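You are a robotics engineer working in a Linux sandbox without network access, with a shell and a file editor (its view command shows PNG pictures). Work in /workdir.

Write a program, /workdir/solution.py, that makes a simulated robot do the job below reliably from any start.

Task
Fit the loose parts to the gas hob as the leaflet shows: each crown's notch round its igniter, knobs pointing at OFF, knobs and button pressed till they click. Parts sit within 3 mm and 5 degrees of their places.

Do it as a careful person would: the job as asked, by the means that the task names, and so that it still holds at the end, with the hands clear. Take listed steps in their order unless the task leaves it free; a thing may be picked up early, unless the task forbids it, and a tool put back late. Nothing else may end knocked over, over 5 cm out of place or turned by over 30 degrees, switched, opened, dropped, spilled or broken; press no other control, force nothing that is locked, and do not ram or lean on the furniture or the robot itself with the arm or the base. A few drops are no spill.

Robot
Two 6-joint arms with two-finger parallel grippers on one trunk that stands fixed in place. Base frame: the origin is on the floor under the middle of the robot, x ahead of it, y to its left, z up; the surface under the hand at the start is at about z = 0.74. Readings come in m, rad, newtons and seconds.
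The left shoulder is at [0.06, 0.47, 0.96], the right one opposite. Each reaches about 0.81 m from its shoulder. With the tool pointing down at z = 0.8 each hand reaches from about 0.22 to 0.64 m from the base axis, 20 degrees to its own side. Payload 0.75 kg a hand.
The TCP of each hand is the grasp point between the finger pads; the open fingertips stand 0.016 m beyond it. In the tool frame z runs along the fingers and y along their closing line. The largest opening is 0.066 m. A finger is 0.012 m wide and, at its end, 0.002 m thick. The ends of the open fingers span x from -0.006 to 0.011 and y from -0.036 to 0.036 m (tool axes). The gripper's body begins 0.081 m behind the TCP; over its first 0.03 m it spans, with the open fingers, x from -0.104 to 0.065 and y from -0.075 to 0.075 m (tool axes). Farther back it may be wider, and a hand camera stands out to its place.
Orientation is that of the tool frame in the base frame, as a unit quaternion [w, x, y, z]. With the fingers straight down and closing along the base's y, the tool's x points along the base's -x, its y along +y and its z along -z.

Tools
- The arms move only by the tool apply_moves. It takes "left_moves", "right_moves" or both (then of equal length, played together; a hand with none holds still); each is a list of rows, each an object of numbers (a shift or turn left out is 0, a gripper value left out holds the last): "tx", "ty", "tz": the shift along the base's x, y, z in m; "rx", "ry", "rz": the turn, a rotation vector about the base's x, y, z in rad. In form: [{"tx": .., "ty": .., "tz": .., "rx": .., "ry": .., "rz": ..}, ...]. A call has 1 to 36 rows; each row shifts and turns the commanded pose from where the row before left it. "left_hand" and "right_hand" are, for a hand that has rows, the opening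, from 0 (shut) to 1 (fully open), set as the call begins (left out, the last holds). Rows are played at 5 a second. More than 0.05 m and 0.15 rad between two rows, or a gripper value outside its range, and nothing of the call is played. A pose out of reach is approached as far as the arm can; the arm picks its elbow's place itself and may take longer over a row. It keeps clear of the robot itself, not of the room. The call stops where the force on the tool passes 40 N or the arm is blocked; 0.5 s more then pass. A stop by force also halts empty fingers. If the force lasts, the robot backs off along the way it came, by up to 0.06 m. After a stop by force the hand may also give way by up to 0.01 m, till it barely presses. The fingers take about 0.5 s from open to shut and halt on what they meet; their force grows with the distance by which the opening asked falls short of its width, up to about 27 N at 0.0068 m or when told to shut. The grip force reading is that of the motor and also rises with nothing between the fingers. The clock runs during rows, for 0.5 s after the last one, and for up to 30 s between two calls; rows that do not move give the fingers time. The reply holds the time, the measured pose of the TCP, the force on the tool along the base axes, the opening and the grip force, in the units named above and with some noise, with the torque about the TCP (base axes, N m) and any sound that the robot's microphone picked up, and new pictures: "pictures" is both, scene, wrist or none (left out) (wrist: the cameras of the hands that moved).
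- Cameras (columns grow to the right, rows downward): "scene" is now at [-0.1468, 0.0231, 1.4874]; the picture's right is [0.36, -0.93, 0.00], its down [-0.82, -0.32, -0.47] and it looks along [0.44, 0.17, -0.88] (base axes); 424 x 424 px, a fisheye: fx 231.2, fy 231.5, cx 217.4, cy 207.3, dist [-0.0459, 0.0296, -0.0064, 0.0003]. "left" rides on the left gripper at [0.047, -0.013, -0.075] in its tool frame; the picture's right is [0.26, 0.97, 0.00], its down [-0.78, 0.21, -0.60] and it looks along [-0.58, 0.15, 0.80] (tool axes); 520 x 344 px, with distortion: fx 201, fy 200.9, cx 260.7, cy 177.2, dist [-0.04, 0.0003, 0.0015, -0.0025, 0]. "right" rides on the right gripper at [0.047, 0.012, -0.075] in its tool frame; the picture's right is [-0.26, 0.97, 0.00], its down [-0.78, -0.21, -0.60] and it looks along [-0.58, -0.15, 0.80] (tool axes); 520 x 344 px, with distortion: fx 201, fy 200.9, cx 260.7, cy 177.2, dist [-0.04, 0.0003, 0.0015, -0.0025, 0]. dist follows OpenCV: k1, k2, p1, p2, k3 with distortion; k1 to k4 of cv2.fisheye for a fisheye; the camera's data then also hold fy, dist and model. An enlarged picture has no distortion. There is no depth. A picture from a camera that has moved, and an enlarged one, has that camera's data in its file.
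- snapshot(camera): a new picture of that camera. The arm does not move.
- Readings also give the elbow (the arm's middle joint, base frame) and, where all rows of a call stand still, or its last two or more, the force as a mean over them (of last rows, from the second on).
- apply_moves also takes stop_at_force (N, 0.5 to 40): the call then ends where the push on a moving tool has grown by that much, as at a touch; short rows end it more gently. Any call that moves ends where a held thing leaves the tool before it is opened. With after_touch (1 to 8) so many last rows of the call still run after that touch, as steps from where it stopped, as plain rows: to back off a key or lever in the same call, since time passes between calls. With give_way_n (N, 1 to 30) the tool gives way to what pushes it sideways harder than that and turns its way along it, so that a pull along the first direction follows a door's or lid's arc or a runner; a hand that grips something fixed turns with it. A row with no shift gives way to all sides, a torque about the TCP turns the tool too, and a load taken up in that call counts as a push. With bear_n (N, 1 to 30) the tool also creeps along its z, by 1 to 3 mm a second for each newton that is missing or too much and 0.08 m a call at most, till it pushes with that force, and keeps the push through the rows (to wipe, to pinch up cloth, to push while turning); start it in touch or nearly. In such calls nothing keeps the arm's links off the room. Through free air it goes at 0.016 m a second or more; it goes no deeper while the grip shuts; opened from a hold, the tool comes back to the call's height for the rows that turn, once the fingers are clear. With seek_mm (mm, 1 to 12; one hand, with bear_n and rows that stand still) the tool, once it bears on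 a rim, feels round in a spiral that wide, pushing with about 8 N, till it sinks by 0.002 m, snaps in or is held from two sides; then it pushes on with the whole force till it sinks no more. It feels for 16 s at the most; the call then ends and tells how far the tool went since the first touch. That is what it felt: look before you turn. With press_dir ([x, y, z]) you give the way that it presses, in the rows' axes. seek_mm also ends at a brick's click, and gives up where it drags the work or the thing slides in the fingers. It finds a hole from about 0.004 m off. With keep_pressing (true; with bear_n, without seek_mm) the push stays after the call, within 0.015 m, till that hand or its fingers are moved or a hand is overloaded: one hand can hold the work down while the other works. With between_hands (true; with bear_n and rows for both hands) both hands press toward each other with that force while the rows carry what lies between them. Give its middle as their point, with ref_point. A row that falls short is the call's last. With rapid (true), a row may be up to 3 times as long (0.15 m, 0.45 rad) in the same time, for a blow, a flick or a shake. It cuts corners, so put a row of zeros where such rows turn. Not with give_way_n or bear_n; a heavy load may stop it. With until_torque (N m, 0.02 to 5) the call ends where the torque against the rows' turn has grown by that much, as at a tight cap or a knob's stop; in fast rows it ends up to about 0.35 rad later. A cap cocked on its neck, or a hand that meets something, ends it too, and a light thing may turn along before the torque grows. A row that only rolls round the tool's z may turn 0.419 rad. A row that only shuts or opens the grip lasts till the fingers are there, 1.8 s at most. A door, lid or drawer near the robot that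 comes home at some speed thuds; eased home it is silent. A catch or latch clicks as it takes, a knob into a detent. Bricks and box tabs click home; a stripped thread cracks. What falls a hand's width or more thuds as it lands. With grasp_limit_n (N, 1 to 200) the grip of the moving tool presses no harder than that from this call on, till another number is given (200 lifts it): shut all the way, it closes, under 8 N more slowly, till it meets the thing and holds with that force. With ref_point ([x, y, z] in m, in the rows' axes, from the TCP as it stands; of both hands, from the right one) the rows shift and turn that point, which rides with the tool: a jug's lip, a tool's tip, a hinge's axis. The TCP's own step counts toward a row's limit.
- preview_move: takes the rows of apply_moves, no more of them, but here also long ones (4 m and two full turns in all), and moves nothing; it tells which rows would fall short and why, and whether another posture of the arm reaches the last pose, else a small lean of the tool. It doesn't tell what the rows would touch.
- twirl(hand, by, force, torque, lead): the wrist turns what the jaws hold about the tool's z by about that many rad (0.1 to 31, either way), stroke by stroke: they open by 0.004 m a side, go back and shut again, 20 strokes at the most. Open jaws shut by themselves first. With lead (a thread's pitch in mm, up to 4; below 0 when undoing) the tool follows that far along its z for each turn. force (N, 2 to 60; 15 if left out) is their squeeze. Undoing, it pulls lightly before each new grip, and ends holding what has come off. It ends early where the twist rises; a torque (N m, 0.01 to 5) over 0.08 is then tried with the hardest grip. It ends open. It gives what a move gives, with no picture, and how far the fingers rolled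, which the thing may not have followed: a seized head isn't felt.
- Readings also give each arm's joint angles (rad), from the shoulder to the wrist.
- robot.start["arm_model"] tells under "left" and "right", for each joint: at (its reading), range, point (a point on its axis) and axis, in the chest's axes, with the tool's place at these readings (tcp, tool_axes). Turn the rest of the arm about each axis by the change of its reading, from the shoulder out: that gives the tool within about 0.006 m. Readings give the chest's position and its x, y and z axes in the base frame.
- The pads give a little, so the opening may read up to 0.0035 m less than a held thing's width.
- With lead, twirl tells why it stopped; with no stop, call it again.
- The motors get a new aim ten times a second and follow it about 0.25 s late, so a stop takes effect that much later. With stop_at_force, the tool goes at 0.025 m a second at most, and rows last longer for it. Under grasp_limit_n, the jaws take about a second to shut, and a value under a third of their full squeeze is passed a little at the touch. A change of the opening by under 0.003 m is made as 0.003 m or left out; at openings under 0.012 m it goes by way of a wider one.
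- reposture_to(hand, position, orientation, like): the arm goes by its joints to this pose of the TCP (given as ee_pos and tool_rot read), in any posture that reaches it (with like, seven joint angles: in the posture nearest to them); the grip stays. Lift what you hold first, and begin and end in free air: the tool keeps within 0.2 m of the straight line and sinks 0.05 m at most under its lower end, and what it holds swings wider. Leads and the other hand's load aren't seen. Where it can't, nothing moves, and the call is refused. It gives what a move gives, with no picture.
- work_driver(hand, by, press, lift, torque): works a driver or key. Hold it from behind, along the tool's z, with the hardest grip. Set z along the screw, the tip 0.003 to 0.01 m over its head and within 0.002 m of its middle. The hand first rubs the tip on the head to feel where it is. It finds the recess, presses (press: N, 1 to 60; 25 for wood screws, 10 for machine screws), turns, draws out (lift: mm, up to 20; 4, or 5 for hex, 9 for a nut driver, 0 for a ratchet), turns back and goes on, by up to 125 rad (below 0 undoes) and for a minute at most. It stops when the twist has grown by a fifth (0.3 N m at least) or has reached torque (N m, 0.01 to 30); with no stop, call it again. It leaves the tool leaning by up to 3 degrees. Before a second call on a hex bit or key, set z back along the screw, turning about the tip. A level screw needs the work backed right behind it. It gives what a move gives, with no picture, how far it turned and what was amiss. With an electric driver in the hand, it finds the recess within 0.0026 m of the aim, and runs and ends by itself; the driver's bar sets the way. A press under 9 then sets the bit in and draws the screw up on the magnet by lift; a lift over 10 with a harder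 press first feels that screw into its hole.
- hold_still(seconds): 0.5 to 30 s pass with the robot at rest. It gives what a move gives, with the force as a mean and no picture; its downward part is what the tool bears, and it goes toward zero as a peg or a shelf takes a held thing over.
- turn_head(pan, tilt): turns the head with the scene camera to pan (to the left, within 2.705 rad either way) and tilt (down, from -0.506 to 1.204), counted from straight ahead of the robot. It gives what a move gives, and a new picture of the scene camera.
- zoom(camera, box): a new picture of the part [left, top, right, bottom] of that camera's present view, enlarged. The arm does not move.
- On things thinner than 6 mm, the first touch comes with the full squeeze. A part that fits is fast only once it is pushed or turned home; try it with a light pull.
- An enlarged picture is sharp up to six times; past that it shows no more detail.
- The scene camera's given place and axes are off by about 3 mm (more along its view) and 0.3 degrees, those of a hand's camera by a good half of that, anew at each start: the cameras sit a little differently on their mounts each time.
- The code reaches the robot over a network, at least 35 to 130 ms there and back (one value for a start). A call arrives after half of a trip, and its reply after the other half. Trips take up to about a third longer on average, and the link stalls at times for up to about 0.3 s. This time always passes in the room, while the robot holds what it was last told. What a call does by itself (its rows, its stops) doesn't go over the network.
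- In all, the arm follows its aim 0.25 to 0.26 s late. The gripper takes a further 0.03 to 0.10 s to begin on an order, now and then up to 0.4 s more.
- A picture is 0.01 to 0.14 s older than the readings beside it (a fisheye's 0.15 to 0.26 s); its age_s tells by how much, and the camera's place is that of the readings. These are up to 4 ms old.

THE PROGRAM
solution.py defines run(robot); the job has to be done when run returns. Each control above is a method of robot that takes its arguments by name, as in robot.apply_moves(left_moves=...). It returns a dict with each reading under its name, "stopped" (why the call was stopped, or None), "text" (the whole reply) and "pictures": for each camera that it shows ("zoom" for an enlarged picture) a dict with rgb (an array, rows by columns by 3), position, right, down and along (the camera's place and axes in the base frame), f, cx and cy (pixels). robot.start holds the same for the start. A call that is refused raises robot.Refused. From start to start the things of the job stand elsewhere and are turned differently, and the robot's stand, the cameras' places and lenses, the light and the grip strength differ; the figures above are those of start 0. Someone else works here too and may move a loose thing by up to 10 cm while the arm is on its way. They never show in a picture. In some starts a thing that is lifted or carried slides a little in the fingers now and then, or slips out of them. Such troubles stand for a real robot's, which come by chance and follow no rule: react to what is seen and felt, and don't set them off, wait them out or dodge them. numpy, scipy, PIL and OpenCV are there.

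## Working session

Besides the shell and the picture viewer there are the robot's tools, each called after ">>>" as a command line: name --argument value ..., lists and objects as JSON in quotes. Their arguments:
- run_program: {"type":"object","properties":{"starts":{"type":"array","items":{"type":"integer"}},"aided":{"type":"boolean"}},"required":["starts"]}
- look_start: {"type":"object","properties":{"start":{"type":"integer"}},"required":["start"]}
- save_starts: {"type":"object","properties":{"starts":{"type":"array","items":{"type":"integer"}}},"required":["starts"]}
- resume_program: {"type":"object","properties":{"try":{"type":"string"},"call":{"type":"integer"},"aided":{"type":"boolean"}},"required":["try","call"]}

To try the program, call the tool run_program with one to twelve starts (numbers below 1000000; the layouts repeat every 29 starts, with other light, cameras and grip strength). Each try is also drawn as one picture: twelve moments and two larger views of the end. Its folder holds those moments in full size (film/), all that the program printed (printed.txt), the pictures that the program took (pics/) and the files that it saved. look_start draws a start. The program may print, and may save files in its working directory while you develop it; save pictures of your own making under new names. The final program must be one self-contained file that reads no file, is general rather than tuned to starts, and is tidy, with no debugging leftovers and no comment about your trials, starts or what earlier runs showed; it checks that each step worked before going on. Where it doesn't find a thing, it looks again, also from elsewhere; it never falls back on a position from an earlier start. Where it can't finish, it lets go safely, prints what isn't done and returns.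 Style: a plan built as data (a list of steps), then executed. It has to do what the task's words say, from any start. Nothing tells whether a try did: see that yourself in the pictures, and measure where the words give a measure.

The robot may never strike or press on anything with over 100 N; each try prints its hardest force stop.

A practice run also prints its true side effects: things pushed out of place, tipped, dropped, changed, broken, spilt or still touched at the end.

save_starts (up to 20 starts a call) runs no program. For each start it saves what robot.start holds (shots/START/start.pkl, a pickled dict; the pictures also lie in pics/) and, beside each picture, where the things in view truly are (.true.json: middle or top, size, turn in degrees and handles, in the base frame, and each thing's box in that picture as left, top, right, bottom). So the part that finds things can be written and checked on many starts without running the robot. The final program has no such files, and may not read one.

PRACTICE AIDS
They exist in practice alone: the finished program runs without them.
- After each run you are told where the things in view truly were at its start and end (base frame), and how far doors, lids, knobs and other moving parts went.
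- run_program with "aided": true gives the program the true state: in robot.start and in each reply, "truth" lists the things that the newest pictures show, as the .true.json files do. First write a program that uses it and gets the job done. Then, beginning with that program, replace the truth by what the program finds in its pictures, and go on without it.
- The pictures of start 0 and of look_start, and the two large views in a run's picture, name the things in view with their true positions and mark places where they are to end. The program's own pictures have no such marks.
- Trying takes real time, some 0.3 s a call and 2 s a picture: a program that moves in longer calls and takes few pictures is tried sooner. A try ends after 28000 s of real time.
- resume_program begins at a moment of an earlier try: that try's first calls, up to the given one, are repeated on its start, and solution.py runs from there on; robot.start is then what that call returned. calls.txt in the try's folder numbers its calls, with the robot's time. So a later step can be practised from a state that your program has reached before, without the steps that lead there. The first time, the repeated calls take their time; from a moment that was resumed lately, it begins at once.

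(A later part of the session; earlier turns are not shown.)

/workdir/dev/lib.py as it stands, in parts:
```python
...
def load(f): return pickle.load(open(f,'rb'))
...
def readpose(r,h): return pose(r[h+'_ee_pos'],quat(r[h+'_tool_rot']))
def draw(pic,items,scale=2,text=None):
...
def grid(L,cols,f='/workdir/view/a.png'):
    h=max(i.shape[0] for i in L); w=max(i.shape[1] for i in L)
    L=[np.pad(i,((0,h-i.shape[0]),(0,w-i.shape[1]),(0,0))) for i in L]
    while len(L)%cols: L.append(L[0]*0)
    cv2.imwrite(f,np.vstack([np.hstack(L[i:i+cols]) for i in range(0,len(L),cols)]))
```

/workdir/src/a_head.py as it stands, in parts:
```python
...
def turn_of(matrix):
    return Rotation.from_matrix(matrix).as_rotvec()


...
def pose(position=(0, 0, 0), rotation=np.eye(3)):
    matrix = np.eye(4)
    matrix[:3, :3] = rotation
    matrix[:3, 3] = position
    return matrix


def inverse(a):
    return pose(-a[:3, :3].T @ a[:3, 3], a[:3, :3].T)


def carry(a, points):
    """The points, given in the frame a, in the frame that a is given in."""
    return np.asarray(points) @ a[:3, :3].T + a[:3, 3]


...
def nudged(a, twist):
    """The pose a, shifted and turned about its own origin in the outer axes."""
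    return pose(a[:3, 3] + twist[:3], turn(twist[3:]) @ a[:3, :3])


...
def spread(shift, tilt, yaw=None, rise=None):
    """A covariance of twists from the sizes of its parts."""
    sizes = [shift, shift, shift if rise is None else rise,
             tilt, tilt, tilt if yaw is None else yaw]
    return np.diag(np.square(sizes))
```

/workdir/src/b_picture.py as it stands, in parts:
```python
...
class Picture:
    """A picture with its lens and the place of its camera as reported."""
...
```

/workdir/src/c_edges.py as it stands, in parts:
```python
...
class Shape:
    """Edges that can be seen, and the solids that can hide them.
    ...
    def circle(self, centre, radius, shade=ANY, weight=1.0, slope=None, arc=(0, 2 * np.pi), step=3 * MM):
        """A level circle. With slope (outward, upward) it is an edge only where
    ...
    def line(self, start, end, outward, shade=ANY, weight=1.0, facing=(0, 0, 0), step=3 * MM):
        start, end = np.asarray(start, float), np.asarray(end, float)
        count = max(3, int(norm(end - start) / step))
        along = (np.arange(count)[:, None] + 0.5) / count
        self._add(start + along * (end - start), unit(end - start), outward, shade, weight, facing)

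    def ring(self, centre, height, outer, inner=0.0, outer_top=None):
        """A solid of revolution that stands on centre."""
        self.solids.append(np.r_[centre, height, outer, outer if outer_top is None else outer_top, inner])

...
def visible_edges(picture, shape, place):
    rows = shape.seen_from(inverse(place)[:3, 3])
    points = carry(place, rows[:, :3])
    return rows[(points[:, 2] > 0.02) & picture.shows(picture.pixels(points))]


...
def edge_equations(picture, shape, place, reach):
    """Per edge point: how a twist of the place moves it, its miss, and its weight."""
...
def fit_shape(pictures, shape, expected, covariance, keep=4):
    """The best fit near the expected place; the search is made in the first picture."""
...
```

View /workdir/view/a.png

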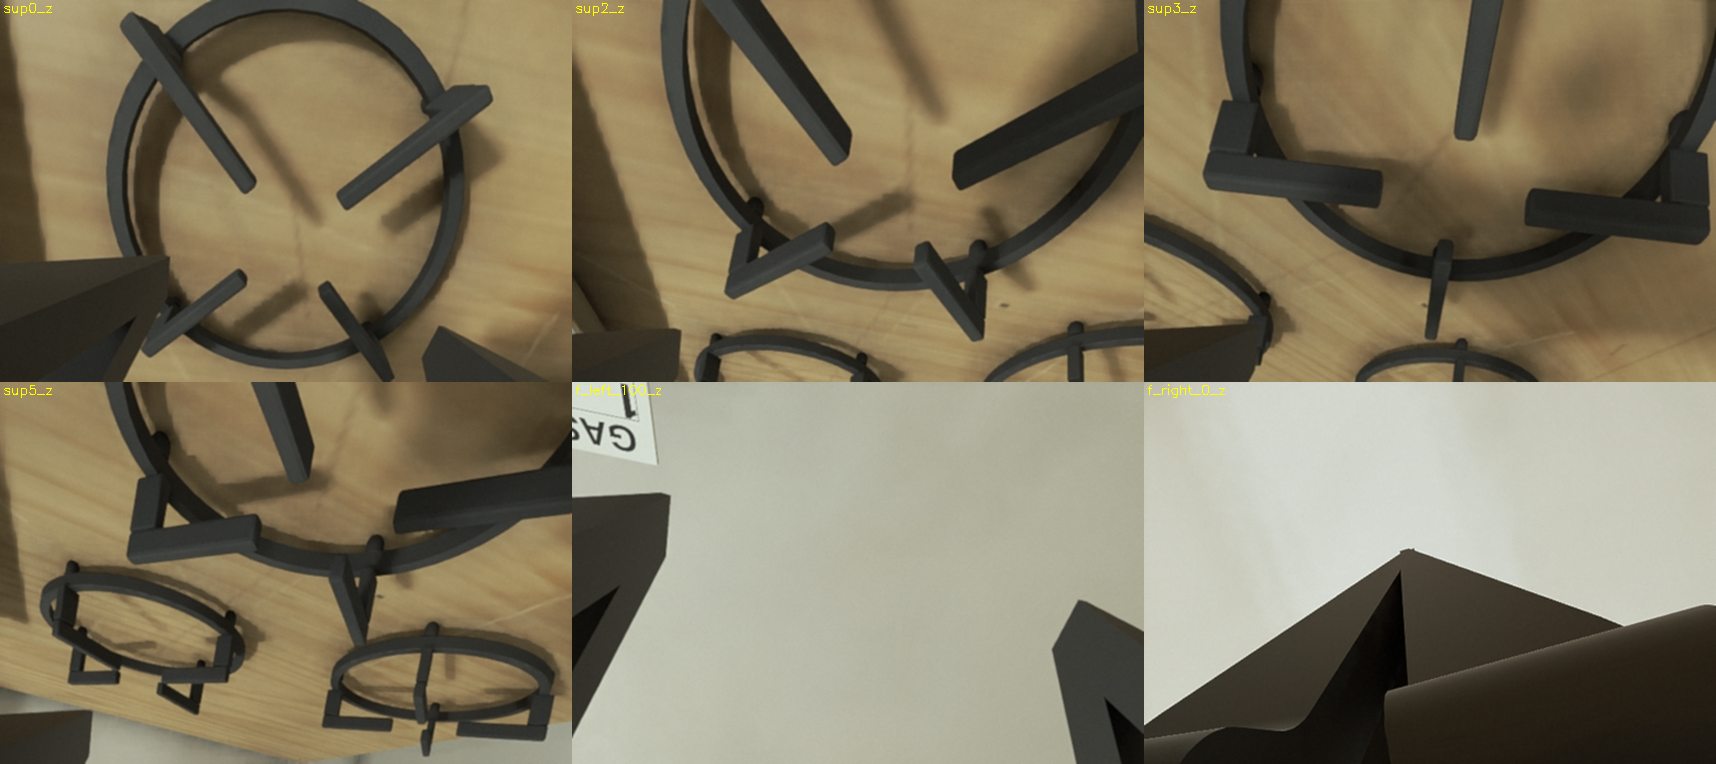

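View /workdir/view/b.png

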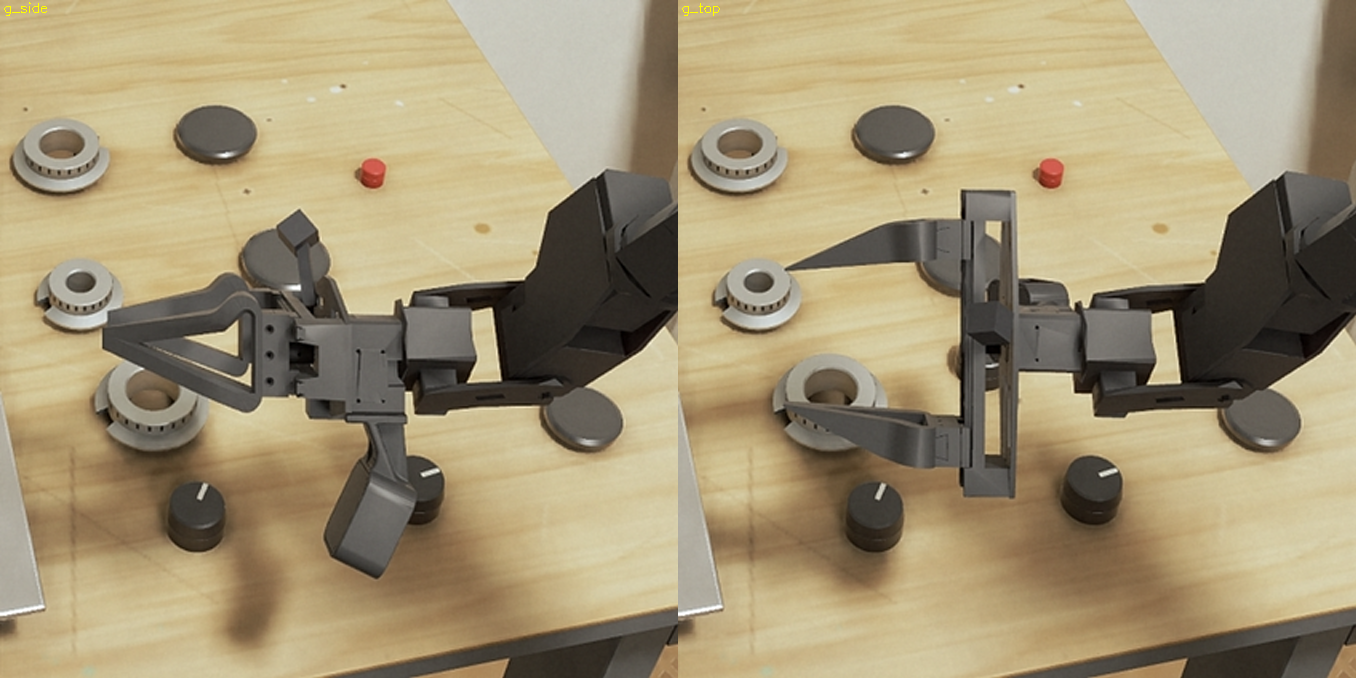

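```bash
cd /workdir
cat > dev/bundle.py <<'E'
def bundle(views,fn,par,free,reaches=(4,3,2,2,1.5,1.5),verbose=True,psig=3.0):
    """views: dicts pics,key,arg ; places[key]=dict(place,expected,cov). par in mm."""
    views,places=views
    keys=list(places); n=len(free); N=n+6*len(keys); p0=dict(par)
    for reach in reaches:
        E=[]
        cache={}
        for v in views:
            a=v.get('arg')
            if a not in cache:
                sh=fn(par,a); base=sh.rows.copy(); D=[]
                for f in free:
                    q=dict(par); q[f]+=1e-5; r=fn(q,a).rows
                    D.append((r[:,:3]-base[:,:3])/1e-5 if len(r)==len(base) else base[:,:3]*0)
                sh.rows=np.c_[base,np.arange(len(base))]; cache[a]=sh,np.array(D).reshape(n,len(base),3)
            sh,D=cache[a]; pl=places[v['key']]['place']; k=keys.index(v['key'])
            for pic in v['pics']:
                rows=visible_edges(pic,sh,pl)
                if len(rows)==0: continue
                J,miss,w,_=edge_equations(pic,sh,pl,reach)
                idx=rows[:,14].astype(int)
                G=np.einsum('fij,ij->if',D[:,idx]@pl[:3,:3].T,J[:,:3])
                E.append((np.r_[np.arange(n),n+6*k+np.arange(6)],np.c_[G,J],miss,w,v))
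        x=np.zeros(N)
        for scale in (reach/2,reach/3,reach/4):
            H=np.zeros((N,N)); g=np.zeros(N)
            for i,f in enumerate(free): H[i,i]=1/psig**2; g[i]=-(par[f]-p0[f])/psig**2
            for k,key in enumerate(keys):
                P=places[key]; S=np.linalg.inv(P['cov']); s=slice(n+6*k,n+6*k+6); H[s,s]+=S; g[s]-=S@gap(P['expected'],P['place'])
            for ix,J,miss,w,v in E:
                t=w/(1+((miss-J@x[ix])/scale)**2)**2/(3*scale)**2
                H[np.ix_(ix,ix)]+=J.T@(t[:,None]*J); g[ix]+=J.T@(t*miss)
            x=np.linalg.solve(H,g)
        for i,f in enumerate(free): par[f]+=x[i]
        for k,key in enumerate(keys): places[key]['place']=nudged(places[key]['place'],x[n+6*k:n+6*k+6])
    C=np.linalg.inv(H)
    m=np.concatenate([np.abs(e[2])[e[3]>.3] for e in E])
    if verbose: print(' '.join('%s=%.2f(%.2f)'%(f,par[f],np.sqrt(C[i,i])) for i,f in enumerate(free)),'| median miss %.2f, <1px %.2f'%(np.median(m),np.mean(m<1)))
    return par
E
cat > dev/t3.py <<'E'
exec(open('dev/lib.py').read()); exec(open('dev/bundle.py').read())
# mean reported mount and finger tip pixels over the starts
for h in ['left','right']:
    M=[]
    for s in range(29):
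        d=load(f'shots/{s}/start.pkl'); P=Picture(d['pictures'][h]); m=inverse(readpose(d,h))@P.camera
        M.append(np.r_[m[:3,3]*1000,np.degrees(turn_of(m[:3,:3])),P.focal,P.centre,P.dist[:4]])
    M=np.array(M); print(h,M.mean(0),'\n',M.std(0))
for s in [0,4,9]:
  for h in ['left','right']:
    print(s,h,[ (o,load(f'runs/009_start{s}/f_{h}_{o}_0.pkl')['read'][h+'_grip_width']) for o in [100,75,50,25,0]])
L=[]
for s in [0,1,2,3,4,5]:
  for h in ['left','right']:
    d=load(f'shots/{s}/start.pkl'); P=Picture(d['pictures'][h]); m=inverse(readpose(d,h))@P.camera
    sh=Shape()
    for sg in (1,-1): sh.line([.006,sg*.033,.016],[-.006,sg*.033,.016],[0,0,1])
    L.append(draw(P,[(sh,inverse(m),(0,255,0))],2)[180:380,340:720])
grid(L,4)
E
python3 dev/t3.py
```

```text
left [ 47.2261 -12.3937 -76.1626 -31.1606 -23.9295  72.429  201.     200.9    260.7    177.2     -0.04     0.0003   0.0015  -0.0025] 
 [0.6361 0.6391 0.171  0.0632 0.0522 0.0694 0.     0.     0.     0.     0.     0.     0.     0.    ]
right [ 46.9139  12.6411 -74.9046 -25.6428 -33.3535 100.8177 201.     200.9    260.7    177.2     -0.04     0.0003   0.0015  -0.0025] 
 [1.1888 1.1537 0.1793 0.0784 0.0775 0.0541 0.     0.     0.     0.     0.     0.     0.     0.    ]
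0 left [(100, 0.0659), (75, 0.05), (50, 0.033), (25, 0.016), (0, 0.0)]
0 right [(100, 0.0659), (75, 0.05), (50, 0.033), (25, 0.016), (0, 0.0)]
4 left [(100, 0.0659), (75, 0.05), (50, 0.0331), (25, 0.0169), (0, 0.0)]
4 right [(100, 0.0659), (75, 0.05), (50, 0.0331), (25, 0.0158), (0, 0.0)]
9 left [(100, 0.066), (75, 0.05), (50, 0.033), (25, 0.016), (0, 0.0)]
9 right [(100, 0.066), (75, 0.05), (50, 0.033), (25, 0.016), (0, 0.0)]
```

View /workdir/view/a.png

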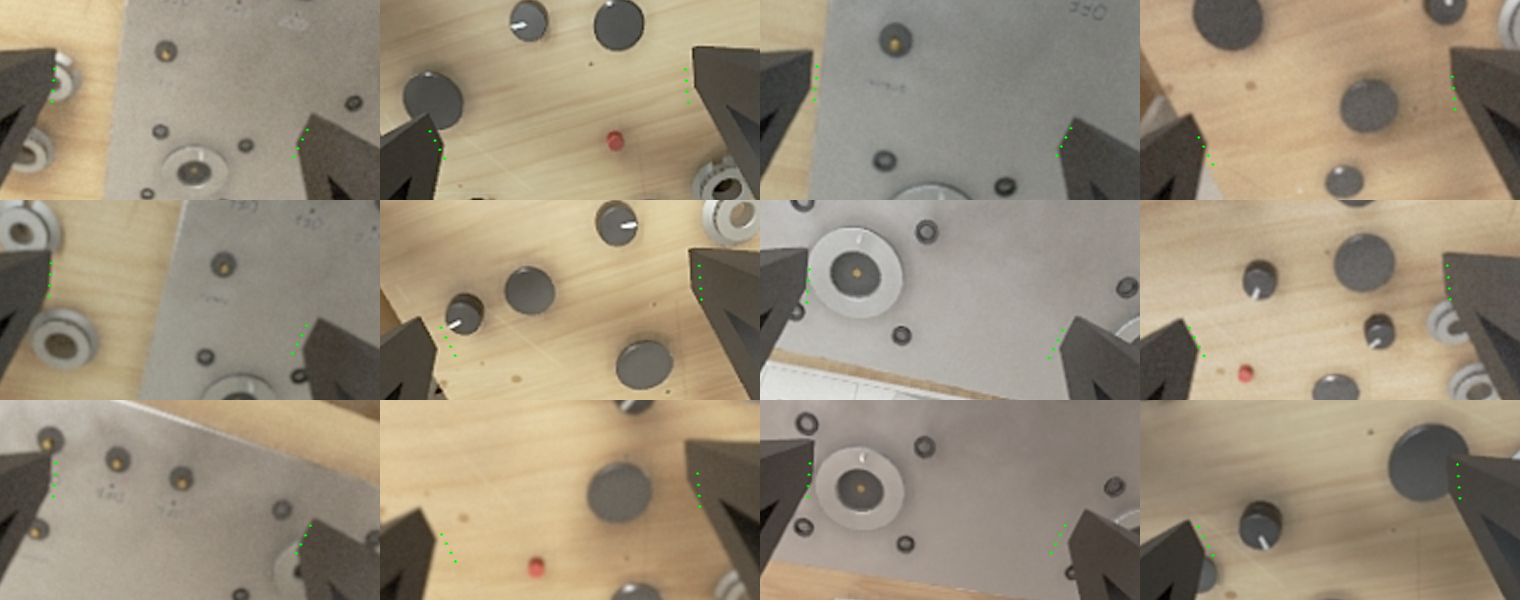

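```bash
cd /workdir; cat > dev/t4.py <<'E'
exec(open('dev/lib.py').read()); exec(open('dev/bundle.py').read())
def fn(p,w):
    sh=Shape()
    for sg,n in ((1,'p'),(-1,'m')):
        def P(x,y,z): return np.array([x,sg*(y+w*500),z])*MM
        A=P(p['xa'+n],p['y0'],p['zt']); B=P(p['xb'+n],p['y0'],p['zt']); A2=P(p['xa'+n],p['y0']+p['th'],p['zt'])
        E1=P(p['x1'+n],p['y1'],-14); E2=P(p['x2'+n],p['y2'],-34)
        sh.line(A*.9+B*.1,B*.9+A*.1,[0,-sg,1],DARK,step=.001)
        sh.line(A2*.95+E1*.05,E1,[1,0,1],DARK,step=.0015)
        sh.line(B*.97+E2*.03,E2,[0,-sg,0],DARK,step=.002)
    return sh
par=dict(y0=0,zt=16,th=1.5,y1=9,y2=0)
for n in 'pm': par.update({'xa'+n:10,'xb'+n:-2,'x1'+n:19,'x2'+n:-21})
views=[];places={}
for s in [0,4,9]:
  for h in ['left','right']:
    for o in [100,75,50]:
        ps=[load(f'runs/009_start{s}/f_{h}_{o}_{k}.pkl') for k in '0z']; pics=[Picture(p) for p in ps]; r=ps[0]['read']
        e=inverse(pics[0].camera)@readpose(r,h)
        places[s,h]=dict(place=e,expected=e,cov=spread(1.5*MM,.15*DEG))
        views.append(dict(pics=pics,key=(s,h),arg=r[h+'_grip_width']))
free=[k for k in par if k not in('y0',)]
v0=[dict(v,pics=v['pics'][:1]) for v in views]
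bundle((v0,places),fn,par,free,(12,10,8,6,4,3,2),psig=5)
bundle((views,places),fn,par,free,(6,4,3,2,2,1.5,1.5),psig=5)
for s in range(29):
  for h in ['left','right']:
    if (s,h) in places: continue
    d=load(f'shots/{s}/start.pkl'); P=Picture(d['pictures'][h]); e=inverse(P.camera)@readpose(d,h); cov=spread(1.5*MM,.15*DEG)
    f=fit_shape([P],fn(par,.066),e,cov)
    places[s,h]=dict(place=f.place,expected=e,cov=cov); views.append(dict(pics=[P],key=(s,h),arg=.066))
bundle((views,places),fn,par,free+['y0'],(3,2,2,1.5,1.5,1.5),psig=5)
for h in ['left','right']:
    D=np.array([gap(inverse(v['expected']),inverse(v['place'])) for k,v in places.items() if k[1]==h])*[1e3,1e3,1e3,57,57,57]
    print(h,D.mean(0),D.std(0)); print(D[:3])
L=[draw(v['pics'][1],[(fn(par,v['arg']),places[v['key']]['place'],(0,255,0))],1) for v in views[:18:3]]
grid(L,3)
E
python3 dev/t4.py
```

```text
zt=15.43(0.63) th=2.62(0.84) y1=15.10(0.75) y2=4.96(0.16) xap=8.86(0.64) xbp=-0.45(0.62) x1p=14.88(0.64) x2p=-18.33(0.73) xam=8.90(0.64) xbm=-0.17(0.62) x1m=14.90(0.64) x2m=-18.38(0.73) | median miss 0.09, <1px 1.00
zt=16.06(0.61) th=2.20(0.27) y1=15.26(0.39) y2=4.99(0.12) xap=8.83(0.59) xbp=-0.93(0.58) x1p=14.86(0.60) x2p=-18.59(0.67) xam=8.83(0.59) xbm=-1.12(0.59) x1m=14.83(0.60) x2m=-17.96(0.68) | median miss 0.17, <1px 0.96
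zt=15.18(0.24) th=2.47(0.25) y1=14.95(0.27) y2=4.75(0.08) xap=8.58(0.21) xbp=-1.00(0.21) x1p=14.45(0.22) x2p=-18.47(0.27) xam=8.58(0.21) xbm=-0.97(0.21) x1m=14.46(0.22) x2m=-18.77(0.28) y0=-0.13(0.04) | median miss 0.12, <1px 0.97
left [ 0.0874 -0.1592  0.2642  0.0009  0.0006 -0.0114] [1.3878 1.0359 1.3051 0.0294 0.0121 0.0574]
[[ 1.2228  0.2541 -1.7554  0.0198 -0.0224 -0.0937]
 [ 1.5344  0.4418 -0.7477 -0.009  -0.0095 -0.1124]
 [ 0.0148 -2.8949  0.8471  0.0065  0.0288 -0.1537]]
right [-0.0858  0.2311 -0.2628 -0.0054 -0.0007  0.0073] [1.8425 1.555  1.3061 0.0276 0.0127 0.0382]
[[-1.1827 -1.9268  0.2005 -0.0187  0.0508 -0.0305]
 [-3.5311  1.648   1.2463 -0.0059  0.0002 -0.0002]
 [-0.0668  1.2788 -2.629  -0.1015 -0.0066  0.0877]]
```

View /workdir/view/a.png

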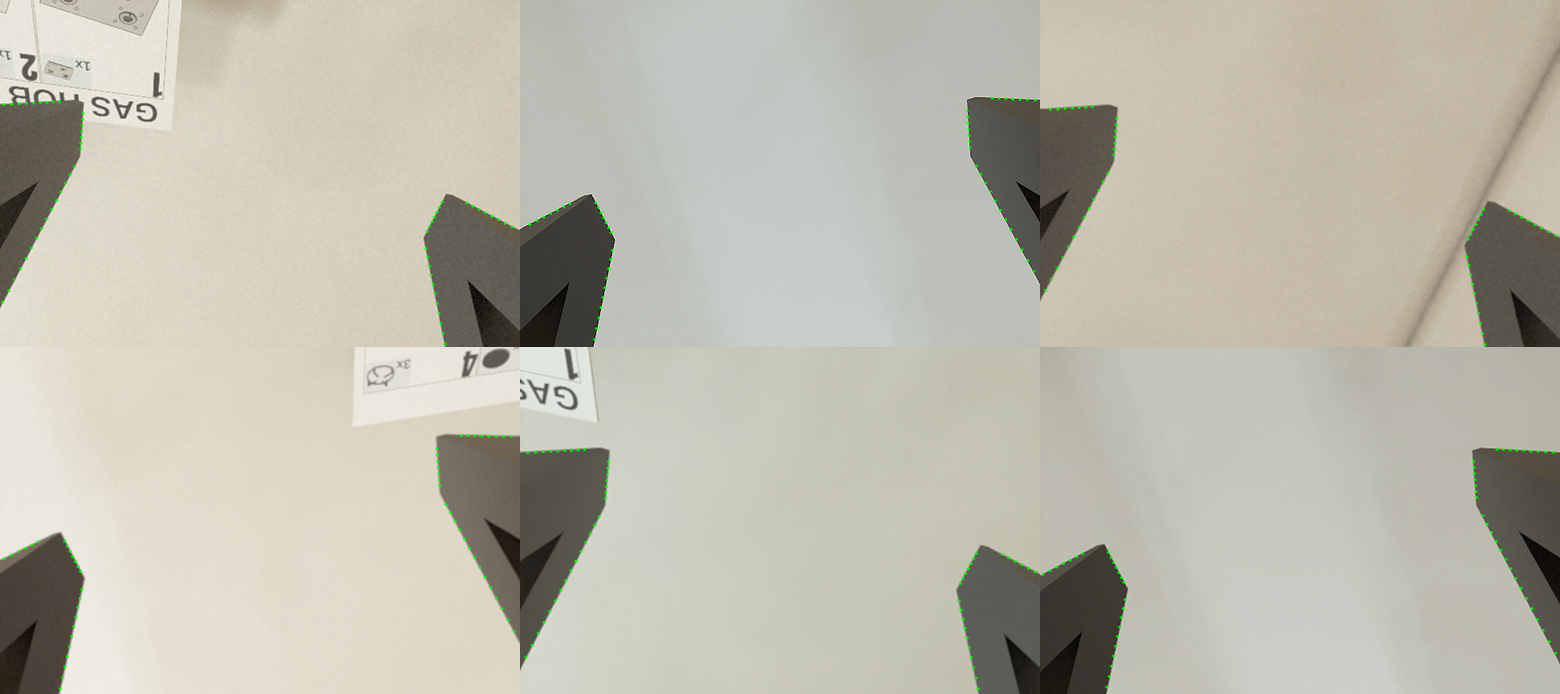

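```bash
cd /workdir; cat > src/d_gripper.py <<'E'
# ---------------------------------------------------------------- gripper

WIDEST = 0.066
# Corners of one finger in the tool frame, with y counted from its tip's inner face.
TIP_FRONT = np.array([8.6, -0.1, 15.4]) * MM
TIP_BACK = np.array([-1.0, -0.1, 15.4]) * MM
TIP_OUTER = np.array([8.6, 2.3, 15.4]) * MM
SPINE = np.array([14.5, 15.0, -14.0]) * MM
HEEL = np.array([-18.6, 4.7, -34.0]) * MM
FINGER_BLOCKS = [
    np.array([TIP_FRONT, TIP_BACK, TIP_OUTER, [-0.001, 0.0023, 0.0154], [0.021, 0.005, -0.044],
              [0.021, 0.028, -0.044], [-0.027, 0.0055, -0.054], [-0.027, 0.028, -0.054]]),
    np.array([[x, y, z] for x, z in [(20, -37), (28, -42), (31, -50), (28, -58), (-27, -54), (-27, -62)]
              for y in (5.5, 29)]) * MM,
    np.array([[x, y, z] for x in (-22, 22) for y in (3, 31) for z in (-56, -74)]) * MM,
]


def on_finger(points, side, opening):
    return (np.asarray(points) + [0, opening / 2, 0]) * [1, side, 1]


def finger_shape(opening):
    shape = Shape()
    for side in (1, -1):
        front, back, outer, spine, heel = on_finger(
            [TIP_FRONT, TIP_BACK, TIP_OUTER, SPINE, HEEL], side, opening)
        shape.line(0.9 * front + 0.1 * back, 0.1 * front + 0.9 * back, [0, -side, 1], DARK, step=MM)
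        shape.line(0.95 * outer + 0.05 * spine, spine, [1, 0, 1], DARK, step=1.5 * MM)
        shape.line(0.97 * back + 0.03 * heel, heel, [0, -side, 0], DARK, step=2 * MM)
    return shape


def mask_fingers(picture, mount, opening):
    """Marks the pixels that the camera's own fingers cover."""
    mask = np.zeros(picture.hidden.shape, np.uint8)
    for side, block in itertools.product((1, -1), FINGER_BLOCKS):
        pixels = picture.pixels(carry(inverse(mount), on_finger(block, side, opening)))
        cv2.fillConvexPoly(mask, cv2.convexHull(np.int32(np.clip(pixels, -5000, 5000))), 1)
    width = 2 * int(1.5 + picture.focal[0] / 200) + 1
    picture.hidden |= cv2.dilate(mask, np.ones((width, width), np.uint8)) > 0


E
cat >> dev/lib.py <<'E'
_mounts={}
def mount_of(run,h):
    if (run,h) not in _mounts:
        s=int(run.rstrip('/').split('start')[-1]); d=load(f'/workdir/shots/{s}/start.pkl'); P=Picture(d['pictures'][h]); e=inverse(P.camera)@readpose(d,h)
        _mounts[run,h]=inverse(fit_shape([P],finger_shape(.066),e,spread(1.5*MM,.15*DEG)).place)
    return _mounts[run,h]
def handpic(run,n,h):
    p=load(f'/workdir/runs/{run}/{n}.pkl'); P=Picture(p); P.read=p['read']; P.tool=readpose(P.read,h); P.mount=mount_of(run,h)
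    mask_fingers(P,P.mount,P.read[h+'_grip_width']); return P
E
cat > dev/t5.py <<'E'
exec(open('dev/lib.py').read()); exec(open('dev/bundle.py').read())
def fn(p,a):
    sh=Shape(); V=lambda *x:np.array(x)*MM
    for i,k in enumerate('MMS'):
        x,y=p['bx%d'%i],p['by%d'%i]
        sh.circle(V(x,y,p['bh']-.5),p['ro'+k]*MM,ANY,.5,slope=(1,0))
        sh.circle(V(x,y,p['bhi']),p['ri'+k]*MM,DARK,1,slope=(-1,0),step=.002)
        sh.circle(V(x,y,p['fl']),p['rf'+k]*MM,DARK,1,step=.002)
        sh.ring(V(x,y,0),p['bh']*MM,p['ro'+k]*MM,p['ri'+k]*MM)
        sh.ring(V(x-p['ri'+k]-10,y,p['bh']),.014,.004)
        for sx,sy in itertools.product((1,-1),(1,-1)):
            c=V(x+sx*p['sd'],y+sy*p['sd'],0)
            sh.circle(c+V(0,0,p['sh']),p['sr']*MM,DARK,slope=(1,0))
            sh.circle(c+V(0,0,0),p['sr0']*MM,DARK,slope=(-1,0))
    for i in range(4):
        x,y=p['kx%d'%i],p['ky%d'%i]
        sh.circle(V(x,y,p['dh']),p['dr']*MM,DARK,slope=(1,0),step=.002)
        sh.circle(V(x,y,0),p['dr0']*MM,DARK,slope=(-1,0),step=.002)
        sh.ring(V(x,y,0),.02,.004)
        if i<3: sh.circle(V(x+p['dot'],y,0),p['dotr']*MM,DARK,.5)
    X,Y=p['X'],p['Y']
    for a,b,o in [((X,Y),(X,-Y),(1,0,0)),((-X,Y),(-X,-Y),(-1,0,0)),((X,Y),(-X,Y),(0,1,0)),((X,-Y),(-X,-Y),(0,-1,0))]:
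        sh.line(V(*a,p['ez']),V(*b,p['ez']),o,ANY,.5,facing=-np.array(o),step=.008)
    return sh
par=dict(bx0=90,by0=145,bx1=90,by1=-135,bx2=-85,by2=60,bh=8,bhi=8,roM=40,roS=33,riM=21,riS=14,rfM=21,rfS=14,fl=1,sd=49.5,sh=4,sr=10,sr0=10,dh=2,dr=11,dr0=11,dot=23,dotr=2.3,X=185,Y=240,ez=-.5,
  kx0=-135,kx1=-135,kx2=-135,kx3=-52,ky0=-85,ky1=-140,ky2=-195,ky3=-195)
HOB={0:(.44,.3),2:(.44,.4),6:(.39,.4),7:(.49,.25),13:(.49,.3)}
if __name__=='__main__':
  views=[];places={}; L=[]; sh=fn(par,0); t0=time.time()
  for s in HOB:
    run='007_start%d'%s; H=pose([*HOB[s],.785])
    for k in range(15):
        pics=[handpic(run,'h%02d_%s'%(k,t),'left') for t in '0z']; P=pics[0]
        e=inverse(P.tool@P.mount)@H
        tcp=inverse(P.mount)[:3,3]; A=np.eye(6); r=e[:3,3]-tcp; A[:3,3:]=-np.array([[0,-r[2],r[1]],[r[2],0,-r[0]],[-r[1],r[0],0]])
        cov=A@spread(5*MM,3*DEG)@A.T
        f=fit_shape(pics,sh,e,cov,keep=6)
        true=H@inverse(f.place)@inverse(P.mount)
        if s in (0,2): print(s,k,'%.2f %.0f'%(f.matched,f.count),(gap(P.tool,true)*[1e3,1e3,1e3,57.3,57.3,57.3]).round(1))
        if s==0 and k%2==0: L.append(draw(P,[(sh,f.place,(0,255,0))],1))
        if f.matched>.3:
            places[s,k]=dict(place=f.place,expected=e,cov=cov*4); views.append(dict(pics=pics,key=(s,k)))
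    pics=[Picture(load(f'runs/{run}/s_hob{t}.pkl')) for t in ['',0,1,2,3]]; e=inverse(pics[0].camera)@H; cov=spread(5*MM,.5*DEG)
    f=fit_shape(pics,sh,e,cov); print('scene',s,f.matched,(gap(H,pics[0].camera@f.place)*[1e3,1e3,1e3,57.3,57.3,57.3]).round(1))
    places[s,'s']=dict(place=f.place,expected=e,cov=cov*4); views.append(dict(pics=pics,key=(s,'s')))
  print(time.time()-t0,len(views))
  grid(L,3)
  bundle((views,places),fn,par,[k for k in par if k not in('X','Y')],(4,3,2,2,1.5,1.5))
  pickle.dump((par,places),open('dev/hobfit.pkl','wb'))
E
python3 dev/t5.py
```

```text
0 0 0.65 591 [ 6.1 -8.3  0.2  1.8 -4.7 -5.4]
0 1 0.65 239 [ 3.5 -5.3 -1.9 -0.2 -5.1 -5.9]
0 2 0.53 202 [-2.8 -8.2  0.2 -1.6 -4.4 -6.9]
0 3 0.67 456 [ 5.1 -9.6 -0.6  1.8 -4.6 -6.1]
0 4 0.60 277 [ 5.6 -0.2  1.   3.4 -2.8 -6.4]
0 5 0.58 405 [ 5.2 -1.1 -1.   3.8 -3.1 -6.6]
0 6 0.53 148 [ 2.9  2.2  0.3  1.1 -1.6 -0.1]
0 7 0.39 198 [ 2.6 -5.9  2.8 -0.5 -3.3 -6.3]
0 8 0.68 257 [ 3.6 -1.2  1.9  4.5 -2.  -5.8]
0 9 0.33 109 [ 6.1 -3.9  4.5  0.6 -2.4 -0.3]
0 10 0.25 91 [-0.2 -6.3  1.4 -2.4 -0.9 -1.1]
0 11 0.55 230 [ 4.  -5.5  0.2  3.5 -3.8 -6.6]
0 12 0.60 353 [ 5.5 -2.8  0.5  4.2 -3.7 -5. ]
0 13 0.63 240 [ 0.9 -9.5 -0.8  1.6 -5.  -6.6]
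0 14 0.47 149 [ 4.9 -5.5 -2.6  0.9 -2.7 -5.5]
scene 0 0.6545359058476445 [-0.  -0.8 -0.5 -0.1  0.  -0.3]
2 0 0.62 541 [ 4.  -2.8 -0.  -0.2 -0.2 -1.1]
2 1 0.63 241 [ 1.9 -1.8 -0.9 -0.8 -0.9 -1. ]
2 2 0.67 234 [ 2.2 -1.7  0.  -0.2 -1.2 -1. ]
2 3 0.62 372 [ 2.9 -2.3 -1.  -0.6 -0.5 -1.2]
2 4 0.59 266 [ 3.7  0.4  0.6  0.4 -0.3 -0.6]
2 5 0.51 325 [ 3.7  0.2 -0.2  0.5 -0.4 -1. ]
2 6 0.69 179 [ 3.4  1.   1.1  0.  -0.7 -1.2]
2 7 0.58 315 [ 3.7  0.7  1.3  0.9 -0.3 -0.6]
2 8 0.65 253 [ 2.6  0.3  0.8  0.4 -0.1 -0.7]
2 9 0.64 214 [ 3.  -0.8  1.4  1.3  0.1 -0.5]
2 10 0.58 211 [ 2.5 -1.1  1.5  0.4 -0.3 -0.9]
2 11 0.58 210 [ 2.8 -0.4 -1.   0.2 -0.7 -1.2]
2 12 0.56 350 [ 3.3 -0.8 -0.1  0.5 -0.4 -0.9]
2 13 0.67 274 [ 2.5 -2.4 -1.7 -0.1 -1.  -1.2]
2 14 0.67 204 [ 1.7 -1.  -1.5 -0.9 -1.5 -0.7]
scene 2 0.7134762815513237 [-2.3 -6.6  0.5 -0.2  0.  -0.3]
scene 6 0.728638153855745 [ 2.2 -3.2  0.7 -0.3 -0.2 -0.1]
scene 7 0.6698682713020113 [-1.4 -2.4  3.2 -0.  -0.3 -0.4]
scene 13 0.6472452905321794 [-6.2 -5.1  0.1 -0.4 -0.1 -0. ]
25.464086294174194 79
bx0=88.12(0.12) by0=145.43(0.10) bx1=88.47(0.11) by1=-135.31(0.08) bx2=-88.15(0.06) by2=60.27(0.09) bh=7.36(0.10) bhi=5.42(0.70) roM=39.56(0.06) roS=32.66(0.05) riM=20.68(0.08) riS=13.78(0.07) rfM=20.91(0.05) rfS=13.93(0.04) fl=-0.70(0.08) sd=49.61(0.03) sh=3.10(0.07) sr=9.30(0.03) sr0=9.19(0.03) dh=2.27(0.09) dr=10.81(0.02) dr0=10.96(0.02) dot=23.97(0.04) dotr=1.99(0.02) ez=-1.75(0.12) kx0=-138.33(0.06) kx1=-138.31(0.06) kx2=-138.30(0.06) kx3=-55.26(0.08) ky0=-85.16(0.09) ky1=-140.18(0.08) ky2=-195.27(0.08) ky3=-195.36(0.08) | median miss 0.22, <1px 0.97
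```

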